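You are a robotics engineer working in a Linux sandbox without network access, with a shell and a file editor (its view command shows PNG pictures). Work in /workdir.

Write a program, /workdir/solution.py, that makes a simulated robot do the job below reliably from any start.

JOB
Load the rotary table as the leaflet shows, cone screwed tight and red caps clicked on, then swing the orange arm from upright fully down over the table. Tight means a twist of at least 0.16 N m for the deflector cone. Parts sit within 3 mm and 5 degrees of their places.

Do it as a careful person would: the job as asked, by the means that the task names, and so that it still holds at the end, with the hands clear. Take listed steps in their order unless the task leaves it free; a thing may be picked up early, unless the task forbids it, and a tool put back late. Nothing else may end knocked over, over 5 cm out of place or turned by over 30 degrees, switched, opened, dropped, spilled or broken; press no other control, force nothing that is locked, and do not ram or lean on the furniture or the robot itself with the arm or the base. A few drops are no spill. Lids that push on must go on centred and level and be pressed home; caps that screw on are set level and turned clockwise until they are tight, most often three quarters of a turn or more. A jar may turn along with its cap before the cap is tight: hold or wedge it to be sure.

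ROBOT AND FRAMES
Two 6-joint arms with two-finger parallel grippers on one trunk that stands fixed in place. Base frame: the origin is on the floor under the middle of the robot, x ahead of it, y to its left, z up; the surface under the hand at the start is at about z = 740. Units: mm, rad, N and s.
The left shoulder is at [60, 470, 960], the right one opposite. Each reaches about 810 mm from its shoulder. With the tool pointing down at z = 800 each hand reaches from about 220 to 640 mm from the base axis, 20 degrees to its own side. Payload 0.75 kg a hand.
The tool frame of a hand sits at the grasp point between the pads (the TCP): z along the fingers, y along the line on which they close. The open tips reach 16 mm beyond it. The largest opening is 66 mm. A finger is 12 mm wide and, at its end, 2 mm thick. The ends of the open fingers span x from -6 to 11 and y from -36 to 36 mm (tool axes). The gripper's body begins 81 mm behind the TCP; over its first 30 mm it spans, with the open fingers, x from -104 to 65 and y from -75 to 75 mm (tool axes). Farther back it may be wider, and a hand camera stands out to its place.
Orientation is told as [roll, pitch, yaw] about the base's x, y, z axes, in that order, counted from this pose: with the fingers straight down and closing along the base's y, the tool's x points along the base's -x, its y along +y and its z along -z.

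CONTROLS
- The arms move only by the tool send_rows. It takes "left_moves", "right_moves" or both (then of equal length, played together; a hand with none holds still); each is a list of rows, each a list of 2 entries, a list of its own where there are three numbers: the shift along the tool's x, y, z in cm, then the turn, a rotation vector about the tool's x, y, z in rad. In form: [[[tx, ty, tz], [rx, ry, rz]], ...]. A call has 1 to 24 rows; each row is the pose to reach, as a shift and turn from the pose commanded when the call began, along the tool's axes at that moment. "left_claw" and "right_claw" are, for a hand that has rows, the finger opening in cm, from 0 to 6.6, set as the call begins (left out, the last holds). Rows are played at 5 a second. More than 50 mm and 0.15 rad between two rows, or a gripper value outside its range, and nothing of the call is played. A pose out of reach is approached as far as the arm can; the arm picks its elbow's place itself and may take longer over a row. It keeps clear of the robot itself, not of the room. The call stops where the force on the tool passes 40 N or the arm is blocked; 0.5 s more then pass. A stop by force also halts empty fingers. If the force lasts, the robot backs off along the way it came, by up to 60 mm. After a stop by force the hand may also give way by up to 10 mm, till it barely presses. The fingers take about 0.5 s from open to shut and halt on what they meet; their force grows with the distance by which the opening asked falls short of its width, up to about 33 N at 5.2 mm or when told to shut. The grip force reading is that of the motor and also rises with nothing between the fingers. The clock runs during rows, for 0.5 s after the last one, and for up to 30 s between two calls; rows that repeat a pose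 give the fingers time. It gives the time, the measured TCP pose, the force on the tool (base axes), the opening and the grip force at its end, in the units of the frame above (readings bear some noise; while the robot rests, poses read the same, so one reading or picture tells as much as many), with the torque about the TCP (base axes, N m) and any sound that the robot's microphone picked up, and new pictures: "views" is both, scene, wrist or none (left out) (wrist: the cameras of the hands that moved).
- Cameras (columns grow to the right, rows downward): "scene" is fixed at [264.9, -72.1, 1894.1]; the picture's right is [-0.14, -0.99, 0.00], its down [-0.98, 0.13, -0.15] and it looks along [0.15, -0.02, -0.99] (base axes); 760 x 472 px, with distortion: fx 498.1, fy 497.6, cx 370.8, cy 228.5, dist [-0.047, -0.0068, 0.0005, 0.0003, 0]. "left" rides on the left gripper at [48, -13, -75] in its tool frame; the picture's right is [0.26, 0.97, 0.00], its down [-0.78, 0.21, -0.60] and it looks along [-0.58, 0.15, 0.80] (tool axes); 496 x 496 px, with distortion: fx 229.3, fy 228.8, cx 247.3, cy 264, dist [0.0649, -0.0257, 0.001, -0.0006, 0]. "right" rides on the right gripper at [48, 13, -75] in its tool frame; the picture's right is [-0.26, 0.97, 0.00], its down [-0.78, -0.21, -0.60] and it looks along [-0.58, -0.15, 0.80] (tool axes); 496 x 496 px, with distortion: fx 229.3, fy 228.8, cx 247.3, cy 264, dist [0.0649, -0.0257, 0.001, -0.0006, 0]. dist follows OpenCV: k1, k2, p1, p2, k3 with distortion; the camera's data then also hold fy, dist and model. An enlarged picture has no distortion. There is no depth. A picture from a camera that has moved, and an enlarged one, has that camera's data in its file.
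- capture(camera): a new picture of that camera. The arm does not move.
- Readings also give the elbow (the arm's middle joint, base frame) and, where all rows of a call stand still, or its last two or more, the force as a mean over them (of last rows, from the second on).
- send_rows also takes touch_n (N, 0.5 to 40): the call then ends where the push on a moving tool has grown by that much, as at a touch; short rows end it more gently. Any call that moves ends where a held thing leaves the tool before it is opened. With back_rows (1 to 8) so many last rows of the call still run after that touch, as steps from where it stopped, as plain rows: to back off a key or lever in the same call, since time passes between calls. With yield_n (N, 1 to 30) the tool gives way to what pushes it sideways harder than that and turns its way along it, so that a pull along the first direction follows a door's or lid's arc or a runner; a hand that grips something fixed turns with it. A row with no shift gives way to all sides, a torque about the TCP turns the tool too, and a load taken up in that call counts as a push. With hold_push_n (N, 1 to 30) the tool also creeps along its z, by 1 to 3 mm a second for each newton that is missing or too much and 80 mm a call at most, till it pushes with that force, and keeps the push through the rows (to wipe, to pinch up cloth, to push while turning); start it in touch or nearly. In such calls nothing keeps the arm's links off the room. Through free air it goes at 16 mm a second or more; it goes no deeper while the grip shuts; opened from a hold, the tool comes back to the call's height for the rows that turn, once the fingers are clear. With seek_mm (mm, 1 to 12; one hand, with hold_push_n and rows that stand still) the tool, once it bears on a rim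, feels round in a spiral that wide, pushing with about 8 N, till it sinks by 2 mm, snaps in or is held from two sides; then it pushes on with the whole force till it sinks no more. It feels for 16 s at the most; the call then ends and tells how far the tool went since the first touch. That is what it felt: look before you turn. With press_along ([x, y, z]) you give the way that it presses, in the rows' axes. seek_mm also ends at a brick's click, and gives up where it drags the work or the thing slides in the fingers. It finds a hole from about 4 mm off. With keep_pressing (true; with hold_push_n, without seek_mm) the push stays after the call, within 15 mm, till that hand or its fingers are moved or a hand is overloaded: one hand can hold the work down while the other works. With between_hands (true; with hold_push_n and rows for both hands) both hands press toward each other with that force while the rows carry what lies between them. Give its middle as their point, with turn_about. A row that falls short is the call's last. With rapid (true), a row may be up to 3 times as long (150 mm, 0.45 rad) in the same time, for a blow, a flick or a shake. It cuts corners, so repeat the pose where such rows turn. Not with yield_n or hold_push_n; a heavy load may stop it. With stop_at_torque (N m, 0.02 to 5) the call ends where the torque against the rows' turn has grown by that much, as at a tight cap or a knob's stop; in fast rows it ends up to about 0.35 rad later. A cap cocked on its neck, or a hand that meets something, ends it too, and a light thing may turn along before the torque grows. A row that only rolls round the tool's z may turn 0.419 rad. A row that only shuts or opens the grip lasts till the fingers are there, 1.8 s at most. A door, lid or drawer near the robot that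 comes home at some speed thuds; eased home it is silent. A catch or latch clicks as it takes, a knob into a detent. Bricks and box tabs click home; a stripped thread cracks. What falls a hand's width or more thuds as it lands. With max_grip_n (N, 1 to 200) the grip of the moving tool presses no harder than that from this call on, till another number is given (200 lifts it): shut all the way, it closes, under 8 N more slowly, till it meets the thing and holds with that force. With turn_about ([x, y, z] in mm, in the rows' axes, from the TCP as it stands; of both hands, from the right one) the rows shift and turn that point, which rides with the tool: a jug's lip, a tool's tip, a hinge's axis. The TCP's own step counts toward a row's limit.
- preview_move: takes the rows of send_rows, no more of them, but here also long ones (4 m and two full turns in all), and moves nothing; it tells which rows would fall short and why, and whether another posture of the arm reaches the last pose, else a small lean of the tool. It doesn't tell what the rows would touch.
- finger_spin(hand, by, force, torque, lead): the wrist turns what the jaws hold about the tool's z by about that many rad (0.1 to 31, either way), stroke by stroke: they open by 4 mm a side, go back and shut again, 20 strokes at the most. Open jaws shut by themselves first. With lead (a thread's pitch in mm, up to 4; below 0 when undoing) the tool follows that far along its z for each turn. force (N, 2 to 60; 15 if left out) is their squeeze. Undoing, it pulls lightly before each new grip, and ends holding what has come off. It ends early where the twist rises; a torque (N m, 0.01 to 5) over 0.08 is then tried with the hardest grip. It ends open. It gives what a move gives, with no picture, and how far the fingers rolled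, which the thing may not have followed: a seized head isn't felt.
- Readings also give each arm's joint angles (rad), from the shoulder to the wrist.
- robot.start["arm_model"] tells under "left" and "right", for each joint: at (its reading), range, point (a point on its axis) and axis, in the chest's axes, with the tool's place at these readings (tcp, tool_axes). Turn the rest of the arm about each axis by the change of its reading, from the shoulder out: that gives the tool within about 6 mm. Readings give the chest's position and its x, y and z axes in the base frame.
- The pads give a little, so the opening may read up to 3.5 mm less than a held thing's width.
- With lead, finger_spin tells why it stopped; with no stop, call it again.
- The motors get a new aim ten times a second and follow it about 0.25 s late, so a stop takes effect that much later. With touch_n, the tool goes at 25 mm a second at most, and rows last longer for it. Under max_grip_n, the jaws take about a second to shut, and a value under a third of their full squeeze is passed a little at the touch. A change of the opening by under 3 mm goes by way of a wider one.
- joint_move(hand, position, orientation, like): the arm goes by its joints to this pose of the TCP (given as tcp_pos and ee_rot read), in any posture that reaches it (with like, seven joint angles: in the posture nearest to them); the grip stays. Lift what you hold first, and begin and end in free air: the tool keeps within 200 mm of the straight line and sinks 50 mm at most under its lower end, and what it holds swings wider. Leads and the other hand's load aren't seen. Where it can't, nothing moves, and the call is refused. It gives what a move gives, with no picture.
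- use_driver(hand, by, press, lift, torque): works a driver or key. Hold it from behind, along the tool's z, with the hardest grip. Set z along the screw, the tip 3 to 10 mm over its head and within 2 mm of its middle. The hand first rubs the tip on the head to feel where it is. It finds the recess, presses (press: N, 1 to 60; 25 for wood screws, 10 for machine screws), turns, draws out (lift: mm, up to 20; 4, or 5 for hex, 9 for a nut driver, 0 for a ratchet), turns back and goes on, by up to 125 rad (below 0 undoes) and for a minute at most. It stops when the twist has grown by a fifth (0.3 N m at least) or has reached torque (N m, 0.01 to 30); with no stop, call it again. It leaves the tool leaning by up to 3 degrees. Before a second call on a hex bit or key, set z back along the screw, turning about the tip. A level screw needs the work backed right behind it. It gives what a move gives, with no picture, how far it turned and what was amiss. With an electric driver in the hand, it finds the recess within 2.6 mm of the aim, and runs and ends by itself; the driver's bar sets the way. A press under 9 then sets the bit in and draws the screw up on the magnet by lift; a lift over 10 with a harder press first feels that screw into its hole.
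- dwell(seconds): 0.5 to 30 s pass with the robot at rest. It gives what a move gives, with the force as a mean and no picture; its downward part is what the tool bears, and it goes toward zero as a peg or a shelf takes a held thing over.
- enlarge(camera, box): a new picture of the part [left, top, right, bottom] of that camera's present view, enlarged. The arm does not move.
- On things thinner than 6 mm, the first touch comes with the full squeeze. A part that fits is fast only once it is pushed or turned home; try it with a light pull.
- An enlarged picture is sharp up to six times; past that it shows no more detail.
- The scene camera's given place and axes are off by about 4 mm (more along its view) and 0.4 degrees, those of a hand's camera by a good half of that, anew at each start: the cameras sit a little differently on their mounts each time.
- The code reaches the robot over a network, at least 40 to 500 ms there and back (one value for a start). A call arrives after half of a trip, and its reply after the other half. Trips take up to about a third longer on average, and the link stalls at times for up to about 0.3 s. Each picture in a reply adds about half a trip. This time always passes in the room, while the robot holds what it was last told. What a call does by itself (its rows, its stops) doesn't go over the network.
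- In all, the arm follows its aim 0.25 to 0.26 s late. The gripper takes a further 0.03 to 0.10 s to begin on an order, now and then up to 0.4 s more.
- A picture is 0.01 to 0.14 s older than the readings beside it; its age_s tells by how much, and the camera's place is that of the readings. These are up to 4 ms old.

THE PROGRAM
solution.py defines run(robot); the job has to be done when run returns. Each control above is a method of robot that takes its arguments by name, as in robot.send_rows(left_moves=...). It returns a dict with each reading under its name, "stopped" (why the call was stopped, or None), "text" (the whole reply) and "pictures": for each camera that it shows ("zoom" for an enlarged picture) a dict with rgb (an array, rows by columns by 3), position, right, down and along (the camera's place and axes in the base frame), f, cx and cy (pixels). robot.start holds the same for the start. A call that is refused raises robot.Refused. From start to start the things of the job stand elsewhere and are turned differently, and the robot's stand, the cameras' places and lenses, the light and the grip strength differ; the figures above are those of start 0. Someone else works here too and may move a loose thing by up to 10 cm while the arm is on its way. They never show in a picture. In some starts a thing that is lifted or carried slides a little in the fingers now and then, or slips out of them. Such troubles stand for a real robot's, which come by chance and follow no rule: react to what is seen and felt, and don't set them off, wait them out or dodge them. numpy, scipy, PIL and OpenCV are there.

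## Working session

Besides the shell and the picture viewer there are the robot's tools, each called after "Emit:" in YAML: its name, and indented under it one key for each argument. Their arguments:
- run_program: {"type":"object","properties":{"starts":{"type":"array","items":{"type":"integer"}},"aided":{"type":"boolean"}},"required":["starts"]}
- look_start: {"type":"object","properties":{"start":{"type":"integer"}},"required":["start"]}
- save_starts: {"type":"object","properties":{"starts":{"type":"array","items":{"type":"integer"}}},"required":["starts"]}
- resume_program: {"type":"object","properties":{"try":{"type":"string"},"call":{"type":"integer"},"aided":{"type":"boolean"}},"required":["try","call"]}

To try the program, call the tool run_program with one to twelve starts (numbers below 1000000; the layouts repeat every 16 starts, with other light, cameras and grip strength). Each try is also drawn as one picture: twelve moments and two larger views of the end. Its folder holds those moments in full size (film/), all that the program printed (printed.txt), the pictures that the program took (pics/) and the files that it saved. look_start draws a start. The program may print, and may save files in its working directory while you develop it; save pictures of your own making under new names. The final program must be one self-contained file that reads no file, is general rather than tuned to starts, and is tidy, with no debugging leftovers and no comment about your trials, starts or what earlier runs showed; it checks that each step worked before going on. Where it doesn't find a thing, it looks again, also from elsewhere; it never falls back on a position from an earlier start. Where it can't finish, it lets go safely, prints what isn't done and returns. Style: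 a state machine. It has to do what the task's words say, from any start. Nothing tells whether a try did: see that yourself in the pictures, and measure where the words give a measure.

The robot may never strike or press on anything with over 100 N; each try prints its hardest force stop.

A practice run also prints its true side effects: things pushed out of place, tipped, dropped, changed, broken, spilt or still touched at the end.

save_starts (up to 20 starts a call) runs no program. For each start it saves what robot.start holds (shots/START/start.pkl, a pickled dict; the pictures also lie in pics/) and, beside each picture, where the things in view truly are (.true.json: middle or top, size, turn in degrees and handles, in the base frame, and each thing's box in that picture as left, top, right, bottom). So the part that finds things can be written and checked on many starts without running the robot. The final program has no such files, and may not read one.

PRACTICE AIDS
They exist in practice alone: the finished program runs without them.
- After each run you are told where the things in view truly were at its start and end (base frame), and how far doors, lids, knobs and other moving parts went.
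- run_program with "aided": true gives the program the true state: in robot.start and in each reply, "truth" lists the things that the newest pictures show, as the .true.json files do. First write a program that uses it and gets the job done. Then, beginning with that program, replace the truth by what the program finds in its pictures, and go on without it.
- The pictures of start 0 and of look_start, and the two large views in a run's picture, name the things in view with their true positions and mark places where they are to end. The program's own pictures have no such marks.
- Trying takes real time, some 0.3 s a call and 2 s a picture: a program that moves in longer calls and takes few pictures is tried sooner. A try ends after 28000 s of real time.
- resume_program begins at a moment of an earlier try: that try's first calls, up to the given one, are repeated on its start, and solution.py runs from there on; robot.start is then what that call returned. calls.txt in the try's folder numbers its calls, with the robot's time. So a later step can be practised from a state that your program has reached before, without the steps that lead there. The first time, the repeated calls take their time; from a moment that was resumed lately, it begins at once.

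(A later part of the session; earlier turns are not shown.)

```bash
cd /workdir; cmp solution.py dev/cache/final_1325.py && echo same; cat src/90_job.py
```

```text
same
# ---------------------------------------------------------------- the job

MOST_TROUBLES = 30
MOST_MOVES = 90
MOST_ATTEMPTS = 4
MOST_SECONDS = 6000
AIR_FLOOR = BENCH_Z + 20.0


class Job:
    """The state machine. Each state is a method that returns the next state, or None at the end."""

    def __init__(self, robot):
        self.link = Link(robot)
        self.overhead = Overhead(self.link)
        self.arms = [Arm(self.link, side) for side in ("right", "left")]
        self.world = self.planner = None
        self.arm = None  # the arm that is out of its park
        self.move = None  # what it is about
        self.held = None  # the pose of the part in its tool frame
        self.reach = None  # where it takes or leaves that part
        self.way_out = None  # the tool pose to back off to, while the hand is among things
        self.slot = None  # where the part is being put
        self.attempts, self.misses = 0, []  # at putting it there, and where it touched down in vain
        self.looks, self.moves, self.troubles = 0, 0, 0
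        self.first_areas = []  # the overhead pictures of the workplace before anything was touched
        self.spots, self.squares = [], []  # those still to be searched from the hands
        self.stuck = False  # whether all has been done that can be with the parts that are known
        self.inspected = 0  # how many steps have been seen to be done
        self.tight = False
        self.lever = 0.0

    def step(self, state):
        try:
            return state()
        except Trouble as trouble:
            print(f"{state.__name__}: {trouble}")
            self.troubles += 1
            if state == self.give_up:
                return self.report
            return self.give_up if self.troubles > MOST_TROUBLES else self.recover

    # Helpers

    def use(self, arm):
        """Parks the arm that is out, unless it is this one."""
        if self.arm not in (None, arm):
            travel(self.arm, self.world.obstacles(floor=AIR_FLOOR), PARK[self.arm.side], FULL_OPENING)
        self.arm = arm

    def go(self, arm, q, opening):
        self.use(arm)
        travel(arm, self.world.obstacles(floor=AIR_FLOOR), q, opening)

    def bring_eye(self, points):
        """Brings a hand to where its camera sees the points. False if none can get there."""
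        world, obstacles = self.world, self.world.obstacles(floor=BENCH_Z + 40)
        hulls = world.bulk + [part.hull for part in world.parts if 30 < np.linalg.norm(part.middle - points.mean(0)) < 90]
        self.looks += 1
        choices = [(share - np.linalg.norm(arm.tool(q)[:3, 3] - points.mean(0)) / 800 + 0.1 * (arm is self.arm), arm, q)
                   for arm in self.planner.arms
                   for q, share in islice(viewpoints(arm, points, obstacles, hulls, self.looks), 40)]
        if choices:
            self.go(*max(choices, key=lambda choice: choice[0])[1:], FULL_OPENING)
        return bool(choices)

    def back_off(self):
        if self.way_out is not None:
            way_out, self.way_out = self.way_out, None
            self.arm.move(way_out, rest=1)

    def leave(self):
        """Lets go of the part and backs off."""
        self.arm.let_go(self.reach.opening)
        self.held = None
        self.back_off()

    def look_at_held(self, points=()):
        """Sees that the part is still in the fingers, and how. The picture also shows the points."""
        arm, shape = self.arm, self.move.part.shape
        if not holds(arm, self.move.grip.width):
            raise Trouble(f"the {shape.name} has left the fingers")
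        view = arm.look(np.vstack([spread_out(apply(arm.tool() @ self.held, shape.cloud[::3]), 10.0), *points]), 3.0)
        seen = in_hand(view, shape, self.held)
        self.held = self.held if seen is None else seen
        return view

    def cone(self):
        return next((part for part in self.world.parts if part.shape is CONE and part.slot), None)

    # Finding things

    def prepare(self):
        for arm in self.arms:
            arm.jump(PARK[arm.side])
        world = World(self.overhead.find_table([arm.lens for arm in self.arms]))
        self.overhead.find_fixtures(world, 16)
        self.first_areas = self.overhead.areas(world)
        find_parts(world, self.first_areas)
        world.mark_border()
        self.world, self.planner = world, Planner(world, [])
        self.squares = search_squares(world, self.overhead.eye[:3, 3])
        return self.calibrate

    def calibrate(self):
        for arm in self.arms[::-1]:
            if arm not in self.planner.arms:
                self.use(arm)
                if calibrate(arm, self.world):
                    self.planner.arms.append(arm)
        if not self.planner.arms:
            raise Trouble("no hand has seen the rotary table")
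        return self.choose

    def survey(self):
        """From overhead: forgets the things that are gone from their places and seeks those that are missing."""
        world = self.world
        self.use(None)
        areas = self.overhead.areas(world)
        views = [view for view, _, _ in areas]
        unmoved = {fixture: placed for fixture, placed in world.fixtures.items()
                   if any((support(view, fixture.outline, placed, 2.0) or 0) > LEAST_SCORE for view in views)}
        if len(unmoved) < len(world.fixtures):
            world.set_fixtures(unmoved)
            self.overhead.find_fixtures(world, 32)
        for part in world.loose():
            if is_gone(part, views, world):
                world.parts.remove(part)
        find_parts(world, areas)
        self.spots = 2 * novelties(world, areas, self.first_areas)
        self.squares, self.stuck = search_squares(world, self.overhead.eye[:3, 3], self.stuck), False
        return self.choose

    def verify(self):
        """From a hand: looks again at a find that is in doubt."""
        world = self.world
        part = world.doubtful()[0]
        seen = self.bring_eye(part.cloud) and locate(self.arm, world, part)
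        if seen:
            world.replace(part, seen)
        else:
            world.parts.remove(part)
            world.refuted.append(part)
        return self.choose

    def hunt(self):
        """From a hand: seeks the missing parts, however they lie, at the next spot that has changed."""
        world, spot = self.world, self.spots.pop(0)
        if self.bring_eye(spot + circle(22)):
            view = self.arm.look(spot + box((-55, 55), (-55, 55), (-15, 45)).corners)
            adopt(world, [part for shape in world.missing() for part in search_askew(view, world, shape, spot)])
        return self.choose

    def sweep(self):
        """From a hand: searches the next square for the missing parts."""
        middle, points = self.squares.pop(0)
        if self.bring_eye(points):
            view = self.arm.look(middle + box((-SQUARE - 20, SQUARE + 20), (-SQUARE - 20, SQUARE + 20), (0, 30)).corners)
            find_parts(self.world, [(view, middle, (SQUARE, SQUARE))])
        return self.choose

    def inspect(self):
        """From overhead: sees that the parts of the last step are all in their places. In doubt a hand looks too."""
        world = self.world
        self.use(None)
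        view = self.overhead.look(apply(world.table, circle(135)))
        for part in [part for part in world.parts if part.slot in world.steps[self.inspected]]:
            if is_gone(part, [view], world) and self.bring_eye(part.cloud) and not on_slot(self.arm, world, part, part.slot):
                print(f"inspect: the {part.shape.name} has left its place")
                world.parts.remove(part)
                return self.survey
        self.inspected += 1
        return self.choose

    def choose(self):
        self.move = self.slot = None
        if self.cone() and not self.tight:
            return self.screw
        if self.inspected < self.world.steps_done():
            return self.inspect
        if not self.world.open_slots():
            return self.swing
        if self.link.readings["time"] > MOST_SECONDS:
            return self.give_up
        if self.world.doubtful():
            return self.verify
        if self.world.missing() and (self.spots or self.squares):
            return self.hunt if self.spots else self.sweep
        self.moves += 1
        self.move = self.planner.next_move() if self.moves <= MOST_MOVES else None
        if not self.move:
            for notes in (self.world.refuted, self.world.blocked, self.planner.settled):
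                notes.clear()
            self.stuck, self.troubles = True, self.troubles + MOST_TROUBLES // 3
            raise Trouble("none of the parts that are due can be found and taken")
        return self.approach

    # Moving a part

    def approach(self):
        """Goes over the part and looks at it closely."""
        move, world = self.move, self.world
        self.go(move.arm, move.pick.hover, move.pick.opening)
        part, seen = move.part, locate(move.arm, world, move.part)
        if seen is None:
            print(f"approach: the {part.shape.name} is not where it was seen")
            self.planner.setbacks.append(move.grip)
            world.parts.remove(part)
            return self.survey
        world.replace(part, seen)
        tool = aligned(move.pick.tool, part.placed, seen.placed, part.shape.middle)
        change = np.linalg.norm(apply(tool, PINCH) - apply(move.pick.tool, PINCH)) + 20 * gap(tool, move.pick.tool)[1]
        if move.arm.joints(tool) is None or change > 8:
            return self.choose
        room = room_along(move.arm, world.around(seen, seen.placed), tool, move.pick.away, move.pick.opening, -9)
        if change > 1.5 and room < min(move.pick.room, LEAST_ROOM) - 1:
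            return self.choose
        move.part, self.reach = seen, Reach(move.arm, tool, move.pick.away, move.pick.opening, room, move.pick.cost)
        return self.pick

    def pick(self):
        arm, part, reach = self.arm, self.move.part, self.reach
        self.way_out, self.attempts = shifted(reach.tool, reach.away), 0
        self.world.blocked.append(reach.tool)  # it stays there if the pick fails
        close_on(arm, reach.tool, reach.away, self.move.grip.width)
        self.world.blocked.pop()
        self.held = pinched(part.shape, inverse(arm.tool()) @ part.placed)
        self.back_off()
        return self.push if self.move.push else self.carry

    def push(self):
        """Pushes a part with the arbor that is held, aiming by a look at both. After that the part has to be found anew."""
        arm, world, push, lift = self.arm, self.world, self.move.push, PUSH_RISE * UP
        obstacles, grip = world.obstacles(self.move.part, floor=AIR_FLOOR), copy(self.move.grip)
        travel(arm, obstacles, arm.joints(shifted(push.tools[0], lift)), grip.width, ARBOR.hull.moved(self.held))
        self.look_at_held()
        grip.held, seen = self.held, locate(arm, world, push.part, Part(ARBOR, arm.tool() @ self.held).solids) or push.part
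        world.replace(push.part, seen)
        push = best_push(arm, world, seen, [grip], self.planner.random, push.stance)
        world.parts.remove(seen)
        if push:
            start, end = push.tools
            note("push", seen.middle - world.table[:3, 3], (end - start)[:3, 3], push.merit)
            travel(arm, obstacles, arm.joints(shifted(start, lift)), grip.width, ARBOR.hull.moved(self.held))
            self.way_out = shifted(start, lift)
            arm.come_to(shifted(start, 0.5 * lift), point=self.held[:3, 3], slack=np.array([1.2, 1.2, 6.0]))
            arm.come_to(start, point=self.held[:3, 3], slack=np.array([1.2, 1.2, 2.5]), speed=40.0)
            note("at", (arm.tool() @ self.held - start @ self.held)[:3, 3])
            self.way_out = shifted(blend(start, end, 0.8), lift)
            arm.move(end, speed=20.0, rest=1)
            note("at", (arm.tool() @ self.held - end @ self.held)[:3, 3])
            self.back_off()
        return self.carry

    def carry(self):
        arm, part, width = self.arm, self.move.part, self.move.grip.width
        slots = [slot for slot in self.world.open_slots() if slot.shape is part.shape] if self.move.slot.guide else [self.move.slot]
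        place = self.planner.best_place(arm, part, self.held, width, slots if self.attempts < MOST_ATTEMPTS else [])
        if not place:
            self.planner.setbacks.append(self.move.grip)
            return self.put_back
        _, slot, reach = place
        if slot not in slots:
            self.planner.setbacks.append(self.move.grip)
        self.slot = None
        travel(arm, self.world.obstacles(part, floor=AIR_FLOOR), reach.hover, width, part.shape.hull.moved(self.held))
        self.slot, self.reach, self.misses = slot, reach, []
        return self.aim

    def aim(self):
        """Looks at the part in the fingers, and at its slot, and sets the aim by both."""
        arm, shape, slot, reach = self.arm, self.move.part.shape, self.slot, self.reach
        view = self.look_at_held(apply(slot.guide.placed, circle(30)) if slot.guide else ())
        offset = table_offset(view, self.world, slot, Part(shape, view.tool @ self.held)) if slot.guide else 0
        tool = aligned(reach.tool, reach.tool @ self.held, shifted(slot.placed, offset))
        distance, angle = gap(tool, reach.tool)
        if angle > 0.12 or distance > 9 or arm.joints(tool) is None:
            self.moves += 1
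            return self.carry if self.moves <= MOST_MOVES else self.give_up
        self.reach = Reach(arm, tool, reach.away, reach.opening, reach.room, reach.cost)
        return self.place

    def place(self):
        arm, slot, reach = self.arm, self.slot, self.reach
        self.way_out = shifted(reach.tool, reach.away)
        self.attempts += 1
        if not slot.guide:
            set_down(arm, reach.tool, self.held)
        elif not insert(arm, slot, reach.tool, self.held, self.misses):
            print(f"place: the {slot.shape.name} did not go home")
            self.back_off()
            return self.aim if self.attempts < MOST_ATTEMPTS else self.carry
        self.leave()
        return self.check

    def put_back(self):
        """Returns a part for which there is no place to where it came from."""
        part = self.move.part
        self.slot, self.reach = Slot(part.shape, part.placed), self.move.pick
        travel(self.arm, self.world.obstacles(part, floor=AIR_FLOOR), self.reach.hover, self.arm.width, part.shape.hull.moved(self.held))
        return self.place

    def check(self):
        """Looks at the part that was let go. One that is not home counts as loose."""
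        slot, part = self.slot, Part(self.slot.shape, self.slot.placed, SURE_SCORE)
        self.world.replace(self.move.part, part)
        self.move.part, self.slot = part, None
        seen = on_slot(self.arm, self.world, part, slot) if slot.guide else None
        if seen and ("snap" in self.link.heard if slot.shape is CAP else abs(seen.placed[2, 3] - slot.placed[2, 3]) < 2.5):
            part.slot = slot
            return self.choose
        seen = seen or locate(self.arm, self.world, part)
        if slot.guide or not seen:
            print(f"check: the {slot.shape.name} is not where it was put")
        if not seen:
            self.world.parts.remove(part)
            return self.survey
        self.world.replace(part, seen)
        return self.survey if self.move.push else self.choose

    # The cone and the lever

    def screw(self):
        cone, table = self.cone(), self.world.table
        height = cone.placed[2, 3] - DISC_Z
        tools = [(wound_back(arm, table, height + PICK_RISE), arm) for arm in self.planner.arms if wound_back(arm, table, HUB_TOP) is not None]
        hover, arm = next((found for found in tools if found[0] is not None), (None, None))
        if arm is None:
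            raise Trouble("no arm reaches over the cone")
        self.go(arm, arm.joints(hover), SCREW_OPENING)
        self.way_out = hover
        tighten(arm, table, height)
        self.way_out = pose(arm.tool()[:3, :3], hover[:3, 3])
        self.back_off()
        seen = on_slot(arm, self.world, cone, cone.slot)
        if seen is None or seen.placed[2, 3] > DISC_Z + HUB_TOP + 2:
            raise Trouble("the cone is not screwed down")
        cone.placed, self.tight, self.inspected = table @ pose(None, HUB_TOP * UP), True, 1
        return self.choose

    def swing(self):
        plans = [(*plan, arm) for arm in self.planner.arms if (plan := plan_swing(arm, self.world, self.lever))]
        if not plans:
            raise Trouble("no arm can swing the orange arm")
        _, tools, arm = min(plans, key=lambda plan: plan[0])
        ways_out = [shifted(tool, -60 * tool[:3, 2]) for tool in tools]
        self.go(arm, arm.joints(ways_out[0]), LEVER_OPENING)
        self.way_out = ways_out[0]
        close_on(arm, tools[0], -60 * tools[0][:3, 2], 2 * HANDLE.radius, 18.0)
        arm.follow([arm.joints(tool) for tool in tools[1:]], 60.0, rest=2)
        note("swung", arm.link.readings["stopped"], arm.read("force"), arm.width, apply(inverse(self.world.lever(np.pi / 2)) @ arm.tool(), PINCH))
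        self.way_out = shifted(arm.tool(), -60 * arm.tool()[:3, 2])
        arm.let_go(LEVER_OPENING)
        self.back_off()
        return self.gauge

    def gauge(self):
        """Measures how far down the lever is, from the hand or else from overhead."""
        angle = lever_angle(self.arm.look(), self.world)
        self.world.clouds["lever"] = np.vstack([apply(self.world.lever(a), LEVER_CLOUD)
                                                for a in (np.linspace(0, np.pi / 2, 9) if angle is None else [angle])])
        if angle is None:
            self.use(None)
            angle = lever_angle(self.overhead.look(self.world.clouds["lever"]), self.world)
        if angle is None:
            raise Trouble("the orange arm is not to be seen")
        self.lever, self.world.clouds["lever"] = angle, apply(self.world.lever(angle), LEVER_CLOUD)
        if angle < LEVER_DOWN:
            raise Trouble("the orange arm is not fully down")
        return self.finish

    # Ways to end, or to go on after trouble

    def recover(self):
        if self.world is None:
            return self.prepare
        if self.move:
            self.planner.setbacks.append(self.move.grip)
        if self.held is not None and not holds(self.arm, self.move.grip.width):
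            self.held = None
        if self.held is None and self.arm and self.arm.opening == 0:
            self.arm.let_go(max(self.arm.width + 10, self.reach.opening if self.move else 0))
        self.back_off()
        if self.held is not None:
            self.attempts += 1
            return self.carry
        if not self.planner.arms:
            return self.calibrate
        return self.check if self.slot else self.survey if self.world.open_slots() else self.choose

    def give_up(self):
        """Sets down what is held, lets go and draws back."""
        if self.world and self.held is not None and holds(self.arm, self.move.grip.width):
            self.back_off()
            self.attempts = MOST_ATTEMPTS
            state = self.carry
            while self.held is not None and state != self.give_up:
                state = state()
        if self.arm:
            self.arm.let_go(self.arm.width + 10)
            self.back_off()
        return self.finish

    def finish(self):
        try:
            self.use(None)
        except Trouble as trouble:
            print(f"finish: {trouble}")
        return self.report

    def report(self):
        placed = [part.shape for part in self.world.parts if part.slot] if self.world else []
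        undone = [f"{count - placed.count(shape)} of {count} {shape.name} not in place"
                  for shape, count in NEEDED.items() if placed.count(shape) < count]
        undone += ["cone not screwed tight"] * (not self.tight) + ["orange arm not swung down"] * (not self.lever >= LEVER_DOWN)
        print("Not done: " + "; ".join(undone) if undone else "The table is loaded and the orange arm is down.")


def run(robot):
    job = Job(robot)
    state = job.prepare
    while state:
        state = job.step(state)
```

View /workdir/runs/036_start59/film.png

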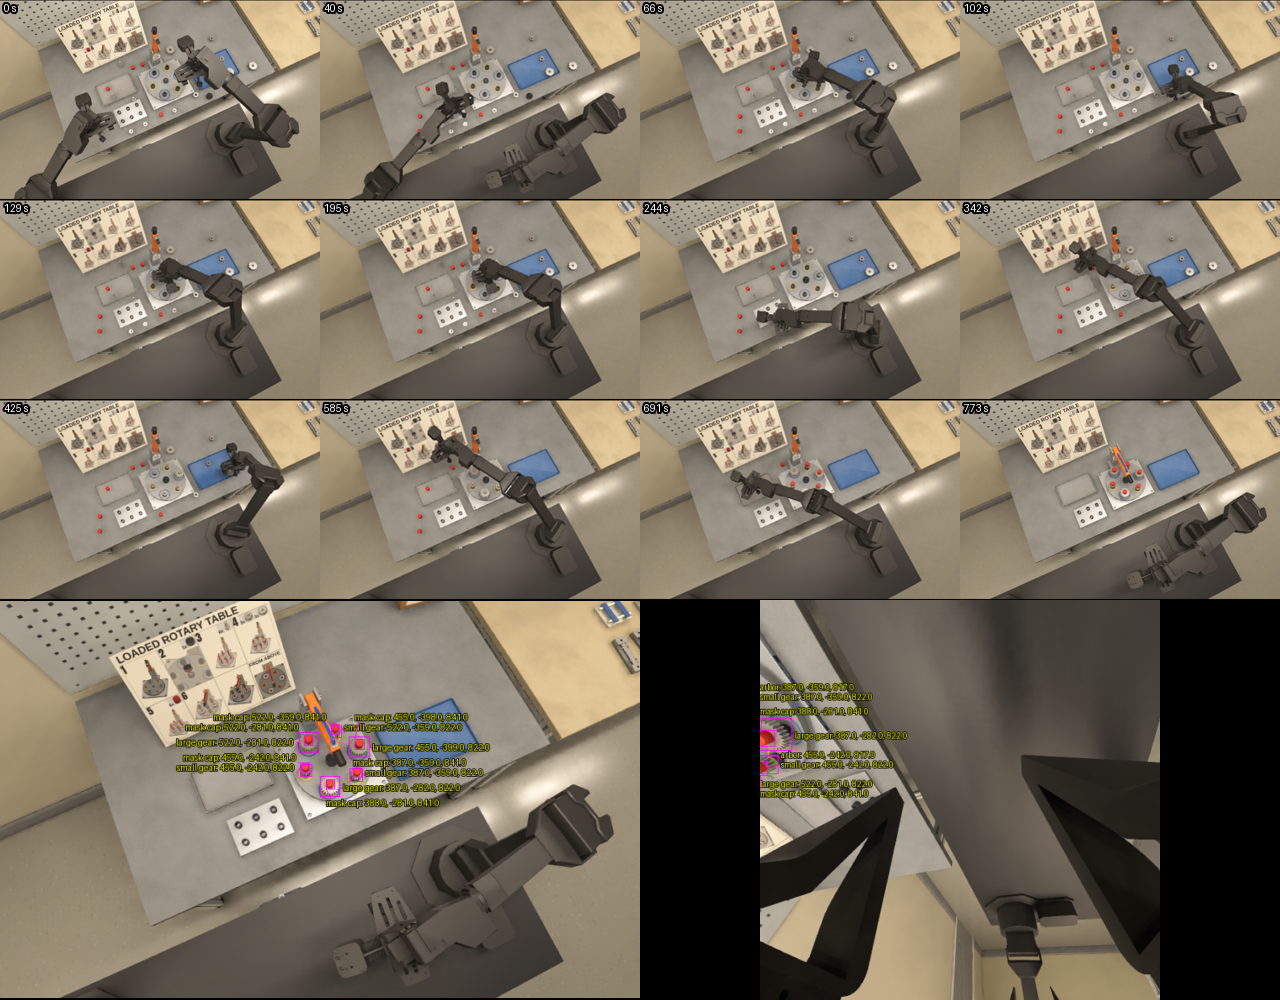

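View /workdir/runs/036_start60/film.png

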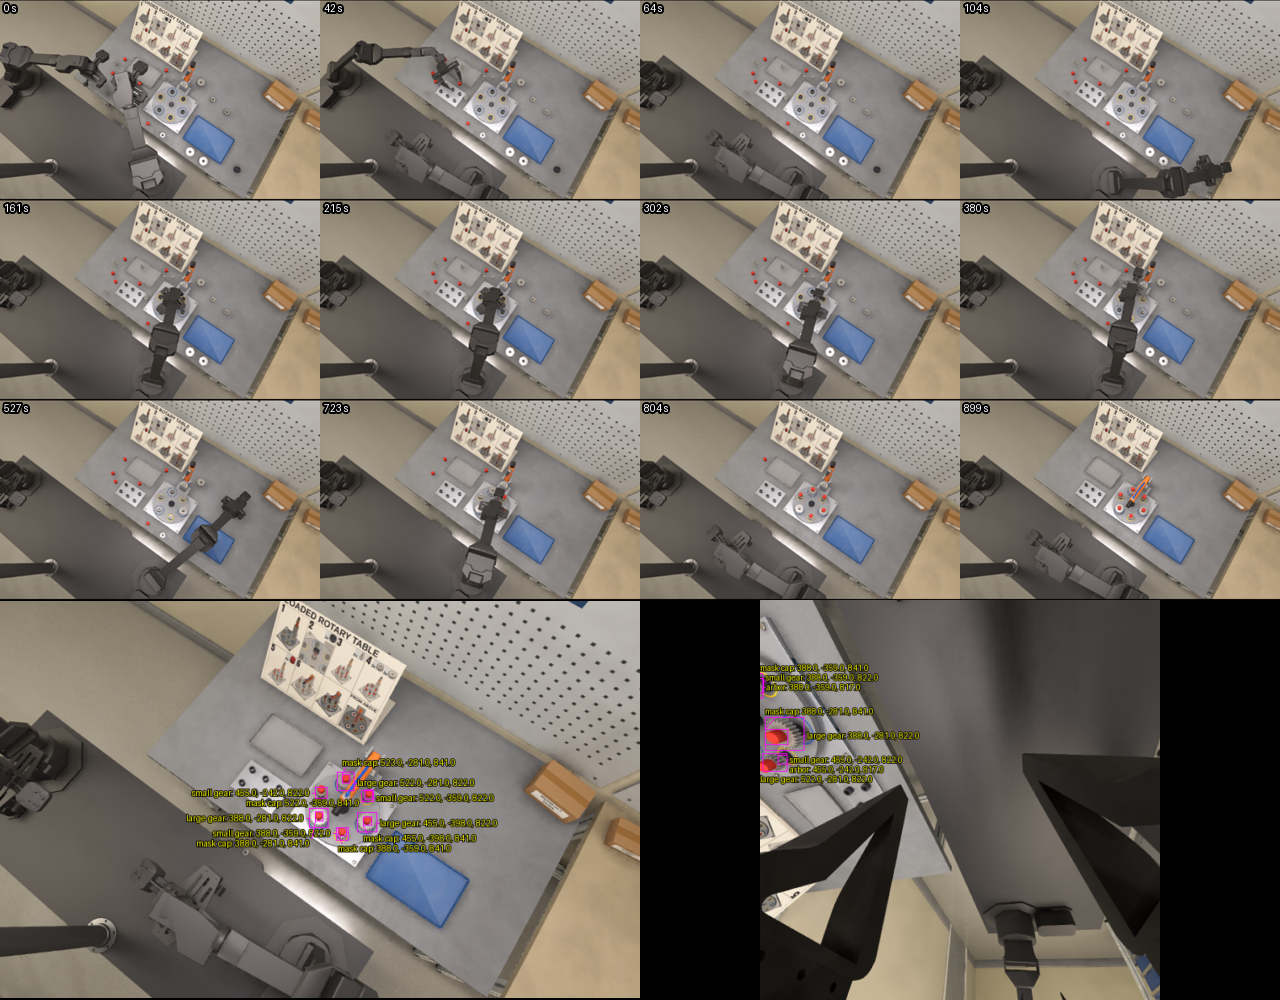

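```bash
cd /workdir; sed -n 1,45p solution.py; echo ...; grep -n "^def tighten" -A62 solution.py; grep -n "^LEVER_DOWN\|^TIGHT\|^SCREW" solution.py; echo; grep -n "#" solution.py | cut -c1-190 | head -150; python3 -m pyflakes solution.py 2>&1 | head
```

```text
from copy import copy
from itertools import groupby, islice, product

import cv2
import numpy as np
from scipy.optimize import differential_evolution, least_squares
from scipy.spatial import ConvexHull, cKDTree
from scipy.spatial.transform import Rotation


# ---------------------------------------------------------------- poses

DOWN = np.diag([-1.0, 1.0, -1.0])  # tool axes with the fingers straight down
UP = np.array([0.0, 0.0, 1.0])


def rot(vector):
    return Rotation.from_rotvec(np.asarray(vector, float)).as_matrix()


def rotvec(matrix):
    return Rotation.from_matrix(matrix).as_rotvec()


def pose(matrix=None, position=(0, 0, 0)):
    out = np.eye(4)
    if matrix is not None:
        out[:3, :3] = matrix
    out[:3, 3] = position
    return out


def inverse(t):
    return pose(t[:3, :3].T, -t[:3, :3].T @ t[:3, 3])


def apply(t, points):
    return np.asarray(points, float) @ t[:3, :3].T + t[:3, 3]


def shifted(t, shift):
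    return pose(t[:3, :3], t[:3, 3] + shift)


def unit(v):
...
2274:def tighten(arm, table, height):
2275-    """Screws the cone down, stroke by stroke, from a height. The hand starts and ends open."""
2276-    for rise in [PICK_RISE] + [6.0] * 6:
2277-        close_on(arm, wound_back(arm, table, height), rise * UP, SCREW_GRIP.width, 22.0, 1.2)
2278-        arm.press(2.0, table[:3, 3])
2279-        tight = stroke(arm)
2280-        height = max(height - PITCH * STROKE / np.pi, HUB_TOP)
2281-        arm.let_go(SCREW_OPENING)
2282-        if tight:
2283-            return
2284-        arm.roll(-STROKE - arm.q[5], 0.4)
2285-    raise Trouble("the cone does not get tight")
2286-
2287-
2288-# ---------------------------------------------------------------- swinging the lever
2289-
2290-LEVER_OPENING = 50.0
2291-LEVER_DOWN = np.radians(87.0)
2292-LEVER_AIM = np.radians(93.0)  # a little past its stop
2293-
2294-
2295-def on_handle(world, angle, spin, lean):
2296-    """The tool pose that pinches the handle; the handle can pivot between the fingers, which changes the lean."""
2297-    return world.lever(angle) @ spin @ pose(hand_axes(0.0, lean), 178 * UP) @ pose(None, -PINCH * [1, 1, 0.5])
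2298-
2299-
2300-def plan_swing(arm, world, start):
2301-    """The best way to take the lever down from an angle, as (cost, tool poses); or None."""
2302-    angles = np.linspace(start, LEVER_AIM, 13)
2303-    fixed = world.obstacles("lever").points
2304-    rooms = [Obstacles([fixed, apply(world.lever(angle), BAR_CLOUD)], DISC_Z) for angle in angles]
2305-
2306-    def cost(k, spin, lean):
2307-        tool = on_handle(world, angles[k], spin, lean)
2308-        away = -60 * tool[:3, 2] * (k in (0, 12))
2309-        effort = max(strain(arm.joints(tool)), strain(arm.joints(shifted(tool, away))))
2310-        room = room_along(arm, rooms[k], tool, away, LEVER_OPENING if away.any() else 22.0) if effort < np.inf else 0
2311-        return effort + max(12 - room, 0) / 2 + 2 * abs(tool[2, 2] + 0.45) if room >= LEAST_ROOM else np.inf
2312-
2313-    choices = []
2314-    for spin in SPINS:
2315-        first, last = ([(cost(k, spin, lean), lean) for lean in np.arange(-2.0, 2.1, 0.2)] for k in (0, 12))
2316-        choices += [(a + b + abs(end - begin) + 4 * abs(spin[1, 0]), spin, begin, end)
2317-                    for (a, begin), (b, end) in product(first, last) if a + b < np.inf and abs(end - begin) < 1.7]
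2318-    for total, spin, begin, end in sorted(choices, key=lambda choice: choice[0])[:60]:
2319-        leans = np.linspace(begin, end, 13)
2320-        tools = [on_handle(world, angle, spin, lean) for angle, lean in zip(angles, leans)]
2321-        if (all(cost(k, spin, leans[k]) < np.inf for k in range(1, 12))
2322-                and np.abs(np.diff([arm.joints(tool) for tool in tools], axis=0)).max() < 0.5):
2323-            return total, tools
2324-    return None
2325-
2326-
2327-def lever_outline(eye):
2328-    nozzle = pose(about_y(-np.pi / 2), [0, 0, 140])
2329-    bar = [line([x, y, 25], [x, y, 154], 3.0, weight=0.5) for x, y in product((-11.5, 11.5), repeat=2)
2330-           if (eye[0] * x > 130) != (eye[1] * y > 130)]
2331-    return Edges.join([HANDLE.outline(eye), NOZZLE.outline(apply(inverse(nozzle), eye)).moved(nozzle)] + bar)
2332-
2333-
2334-def lever_angle(view, world):
2335-    """How far down the lever is in a picture, or None where it does not show."""
2336-    def score(angle):
2242:SCREW_GRIP = Grip(CONE, 9.0, 0.0, -PINCH[0])
2243:SCREW_OPENING = 48.0
2291:LEVER_DOWN = np.radians(87.0)

11:# ---------------------------------------------------------------- poses
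13:DOWN = np.diag([-1.0, 1.0, -1.0])  # tool axes with the fingers straight down
89:# ---------------------------------------------------------------- kinematics
151:# ---------------------------------------------------------------- pictures and edge fitting
166:        self.fingers = []  # hulls, in the camera's axes, of the fingers that are in the picture
167:        self.free = np.ones(self.rgb.shape[:2], np.float32)  # 0 where known things account for the picture
464:# ---------------------------------------------------------------- the things that stay where they are
493:# The rotary table's frame sits on top of the disc, in the middle, with x towards the orange arm's post.
523:# The orange arm, the lever for short, with its nozzle and hose; its frame sits on the hinge with z up the bar.
563:# ---------------------------------------------------------------- the loose parts
564:# A part's frame sits in the middle of its foot, with z up its axis.
669:# ---------------------------------------------------------------- the hand's body
676:# One finger, with y counted outward from where its pad is.
679:# The rail, the motor, the wrist, and the unused camera on its bracket.
684:BODY_MARGIN = 2.0  # the hand's body keeps this much more distance than its fingers
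686:# What each hand must keep out of: the robot's platform, its own arm's foot and the other arm where it is parked.
752:# ---------------------------------------------------------------- what is where
814:        self.border = None  # a prism round all that stood on the bench at first
815:        self.refuted = []  # what seemed a part from afar and was none from close by
816:        self.blocked = []  # the tool poses at which a pick has failed
902:# ---------------------------------------------------------------- finding things in pictures
1163:# ---------------------------------------------------------------- the arms
1165:JOINT_STIFFNESS = np.array([43.0, 265.0, 227.0, 10.0, 37.0, 10.4])  # N m per rad
1171:# Calibration: joint offsets, shift of the shoulder, shift and turn of the camera on its mount.
1224:        self.adrift = True  # whether the command is only roughly known, as after a stop
1225:        self.heading = np.zeros(6)  # the side of its dead band that each joint last moved to
1228:    # What is read
1246:    # Calibration
1281:    # Looking
1302:    # Moving
1449:# ---------------------------------------------------------------- routes through free air
1452:DRAWN_IN = np.array([0.0, 0.25, 1.5, 0.0, 1.3, 0.0])  # a posture in which the arm can swing past everything
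1453:LEVERAGE = np.array([650.0, 650.0, 450.0, 200.0, 250.0, 110.0])  # how far a joint moves the hand, in mm per rad
1548:# ---------------------------------------------------------------- choosing grasps
1550:PINCH = np.array([2.5, 0.0, 12.0])  # the spot between the fingertips that holds a part, in the tool frame
1558:RELAY_COST = 7.0  # what putting a part down on the way is worth, in the measure of Reach.cost
1776:        self.setbacks = []  # the grips that have failed
1777:        self.settled = set()  # the loose parts that can wait for their turn, or that cannot be helped
1921:# ---------------------------------------------------------------- close looks from the hand
2020:# ---------------------------------------------------------------- getting to know the workplace
2022:TILE = np.array([90.0, 180.0])  # half the size of the pieces in which the scene camera's picture is searched
2023:SQUARE = 60.0  # half the side of the squares that a hand's camera searches
2175:# ---------------------------------------------------------------- handling parts
2177:PAD_GIVE = 1.2  # by how much the opening reads less than the width of what is held
2240:# ---------------------------------------------------------------- screwing the cone on
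2244:STROKE = 2.6  # the wrist turns from this far to one side to as far to the other
2246:FIRM_TWIST = 0.3  # what the wrist must read, its own friction included, for the cone to be tight for sure
2288:# ---------------------------------------------------------------- swinging the lever
2292:LEVER_AIM = np.radians(93.0)  # a little past its stop
2346:# ---------------------------------------------------------------- the job
2363:        self.arm = None  # the arm that is out of its park
2364:        self.move = None  # what it is about
2365:        self.held = None  # the pose of the part in its tool frame
2366:        self.reach = None  # where it takes or leaves that part
2367:        self.way_out = None  # the tool pose to back off to, while the hand is among things
2368:        self.slot = None  # where the part is being put
2369:        self.attempts, self.misses = 0, []  # at putting it there, and where it touched down in vain
2371:        self.first_areas = []  # the overhead pictures of the workplace before anything was touched
2372:        self.spots, self.squares = [], []  # those still to be searched from the hands
2373:        self.stuck = False  # whether all has been done that can be with the parts that are known
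2374:        self.inspected = 0  # how many steps have been seen to be done
2388:    # Helpers
2436:    # Finding things
2543:    # Moving a part
2569:        self.world.blocked.append(reach.tool)  # it stays there if the pick fails
2663:    # The cone and the lever
2713:    # Ways to end, or to go on after trouble
python3.13: No module named pyflakes
```

Emit:
run_program:
  starts: [57,61,62]

```text
start 57: the program ran to its end; ended at 1625 s after 724 calls; force stops 0; side effects: none; picture: runs/037_start57/film.png
truly, at the start (base frame, mm): arbor middle [446.0, 174.0, 768.0], turned 111.0 degrees; large gear middle [313.0, -161.0, 748.0], turned 28.0 degrees; arbor middle [291.0, 43.0, 768.0], turned 106.0 degrees; small gear middle [385.0, -486.0, 752.0], turned -102.0 degrees; arbor middle [381.0, 286.0, 768.0], turned -106.0 degrees; large gear middle [612.0, -271.0, 748.0], turned 144.0 degrees; arbor middle [309.0, 243.0, 768.0], turned 164.0 degrees; small gear middle [563.0, -512.0, 748.0], turned 0.0 degrees; arbor middle [486.0, 20.0, 768.0], turned 32.0 degrees; large gear middle [365.0, -317.0, 752.0], turned -27.0 degrees; arbor middle [308.0, 132.0, 768.0], turned -41.0 degrees; small gear middle [504.0, -603.0, 748.0], turned 40.0 degrees; mask cap middle [489.0, 199.0, 754.0], turned 20.0 degrees; mask cap middle [296.0, -1.0, 750.0], turned -87.0 degrees; mask cap middle [605.0, -57.0, 750.0], turned -159.0 degrees; mask cap middle [655.0, -51.0, 750.0], turned 115.0 degrees
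truly, at the end (base frame, mm): arbor middle [522.0, -159.0, 817.0], turned 21.0 degrees; large gear middle [455.0, -198.0, 822.0], turned 67.0 degrees; small gear middle [455.0, -42.0, 822.0], turned 100.0 degrees; large gear middle [522.0, -81.0, 822.0], turned 161.0 degrees; small gear middle [522.0, -159.0, 822.0], turned -43.0 degrees; large gear middle [388.0, -80.0, 822.0], turned -125.0 degrees; small gear middle [387.0, -159.0, 822.0], turned 100.0 degrees; mask cap middle [522.0, -81.0, 841.0], turned -26.0 degrees; mask cap middle [455.0, -198.0, 841.0], turned -116.0 degrees; mask cap middle [581.0, -60.0, 750.0], turned -148.0 degrees; mask cap middle [387.0, -159.0, 841.0], turned 90.0 degrees; mask cap middle [387.0, -81.0, 841.0], turned -154.0 degrees; mask cap middle [455.0, -42.0, 841.0], turned -67.0 degrees; deflector cone middle [455.0, -120.0, 817.0], turned -115.0 degrees
choose: none of the parts that are due can be found and taken
choose: none of the parts that are due can be found and taken
choose: none of the parts that are due can be found and taken
Not done: 1 of 6 cap not in place; orange arm not swung down

start 61: the program ran to its end; ended at 1072 s after 581 calls; force stops 0; side effects: none; picture: runs/037_start61/film.png
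truly, at the start (base frame, mm): arbor middle [530.0, 200.0, 772.0], turned -14.0 degrees; large gear middle [610.0, -359.0, 748.0], turned 84.0 degrees; arbor middle [287.0, -74.0, 768.0], turned -133.0 degrees; small gear middle [402.0, -378.0, 752.0], turned -68.0 degrees; arbor middle [357.0, -255.0, 768.0], turned 129.0 degrees; large gear middle [671.0, -199.0, 748.0], turned 143.0 degrees; arbor middle [446.0, 20.0, 768.0], turned 143.0 degrees; small gear middle [299.0, -335.0, 748.0], turned -47.0 degrees; arbor middle [331.0, -68.0, 768.0], turned -14.0 degrees; large gear middle [637.0, -513.0, 748.0], turned 83.0 degrees; arbor middle [435.0, 258.0, 768.0], turned -97.0 degrees; small gear middle [397.0, -606.0, 748.0], turned 32.0 degrees; mask cap middle [565.0, 150.0, 754.0], turned -142.0 degrees; mask cap middle [460.0, 205.0, 750.0], turned 73.0 degrees; mask cap middle [581.0, 33.0, 750.0], turned -153.0 degrees; mask cap middle [652.0, 158.0, 750.0], turned 114.0 degrees
truly, at the end (base frame, mm): arbor middle [523.0, -159.0, 817.0], turned -73.0 degrees; large gear middle [455.0, -199.0, 822.0], turned 113.0 degrees; arbor middle [455.0, -198.0, 817.0], turned -162.0 degrees; small gear middle [522.0, -159.0, 822.0], turned 59.0 degrees; arbor middle [387.0, -159.0, 817.0], turned 144.0 degrees; large gear middle [388.0, -82.0, 822.0], turned 42.0 degrees; small gear middle [455.0, -42.0, 822.0], turned -169.0 degrees; arbor middle [388.0, -81.0, 817.0], turned 51.0 degrees; large gear middle [522.0, -81.0, 822.0], turned 113.0 degrees; arbor middle [455.0, -42.0, 817.0], turned 36.0 degrees; small gear middle [387.0, -159.0, 822.0], turned 94.0 degrees; mask cap middle [388.0, -81.0, 841.0], turned -170.0 degrees; mask cap middle [523.0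, -159.0, 841.0], turned -18.0 degrees; mask cap middle [455.0, -198.0, 841.0], turned -173.0 degrees; mask cap middle [455.0, -42.0, 841.0], turned 82.0 degrees; mask cap middle [387.0, -159.0, 841.0], turned 144.0 degrees
pick: stopped in row 7 (right hand): the held thing left the tool; the commanded pose is now the measured one
The table is loaded and the orange arm is down.

start 62: the program ran to its end; ended at 859 s after 510 calls; force stops 0; side effects: none; picture: runs/037_start62/film.png
truly, at the start (base frame, mm): arbor middle [497.0, 243.0, 768.0], turned 60.0 degrees; large gear middle [559.0, -657.0, 748.0], turned 171.0 degrees; arbor middle [643.0, -132.0, 768.0], turned -171.0 degrees; small gear middle [671.0, -270.0, 748.0], turned -1.0 degrees; arbor middle [487.0, -76.0, 768.0], turned 179.0 degrees; large gear middle [741.0, -377.0, 748.0], turned -157.0 degrees; arbor middle [653.0, -19.0, 768.0], turned 96.0 degrees; small gear middle [378.0, -544.0, 752.0], turned -149.0 degrees; arbor middle [310.0, 155.0, 768.0], turned -50.0 degrees; large gear middle [302.0, -620.0, 748.0], turned 5.0 degrees; arbor middle [333.0, -286.0, 768.0], turned 133.0 degrees; small gear middle [303.0, -455.0, 748.0], turned 14.0 degrees; mask cap middle [300.0, -125.0, 750.0], turned 155.0 degrees; mask cap middle [290.0, -216.0, 750.0], turned -12.0 degrees; mask cap middle [276.0, -70.0, 750.0], turned 12.0 degrees; mask cap middle [650.0, -74.0, 750.0], turned 81.0 degrees
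truly, at the end (base frame, mm): arbor middle [455.0, -142.0, 817.0], turned 59.0 degrees; large gear middle [455.0, -298.0, 822.0], turned -158.0 degrees; arbor middle [455.0, -298.0, 817.0], turned -126.0 degrees; small gear middle [523.0, -259.0, 822.0], turned 49.0 degrees; large gear middle [522.0, -181.0, 822.0], turned 139.0 degrees; small gear middle [387.0, -259.0, 822.0], turned -122.0 degrees; arbor middle [522.0, -259.0, 817.0], turned -19.0 degrees; large gear middle [387.0, -181.0, 822.0], turned 82.0 degrees; arbor middle [387.0, -259.0, 817.0], turned 133.0 degrees; small gear middle [454.0, -142.0, 822.0], turned 58.0 degrees; mask cap middle [455.0, -298.0, 841.0], turned 125.0 degrees; mask cap middle [387.0, -259.0, 841.0], turned -27.0 degrees; mask cap middle [387.0, -181.0, 841.0], turned 11.0 degrees; mask cap middle [522.0, -181.0, 841.0], turned 1.0 degrees; mask cap middle [455.0, -142.0, 841.0], turned 13.0 degrees; mask cap middle [522.0, -259.0, 841.0], turned 56.0 degrees
The table is loaded and the orange arm is down.
```

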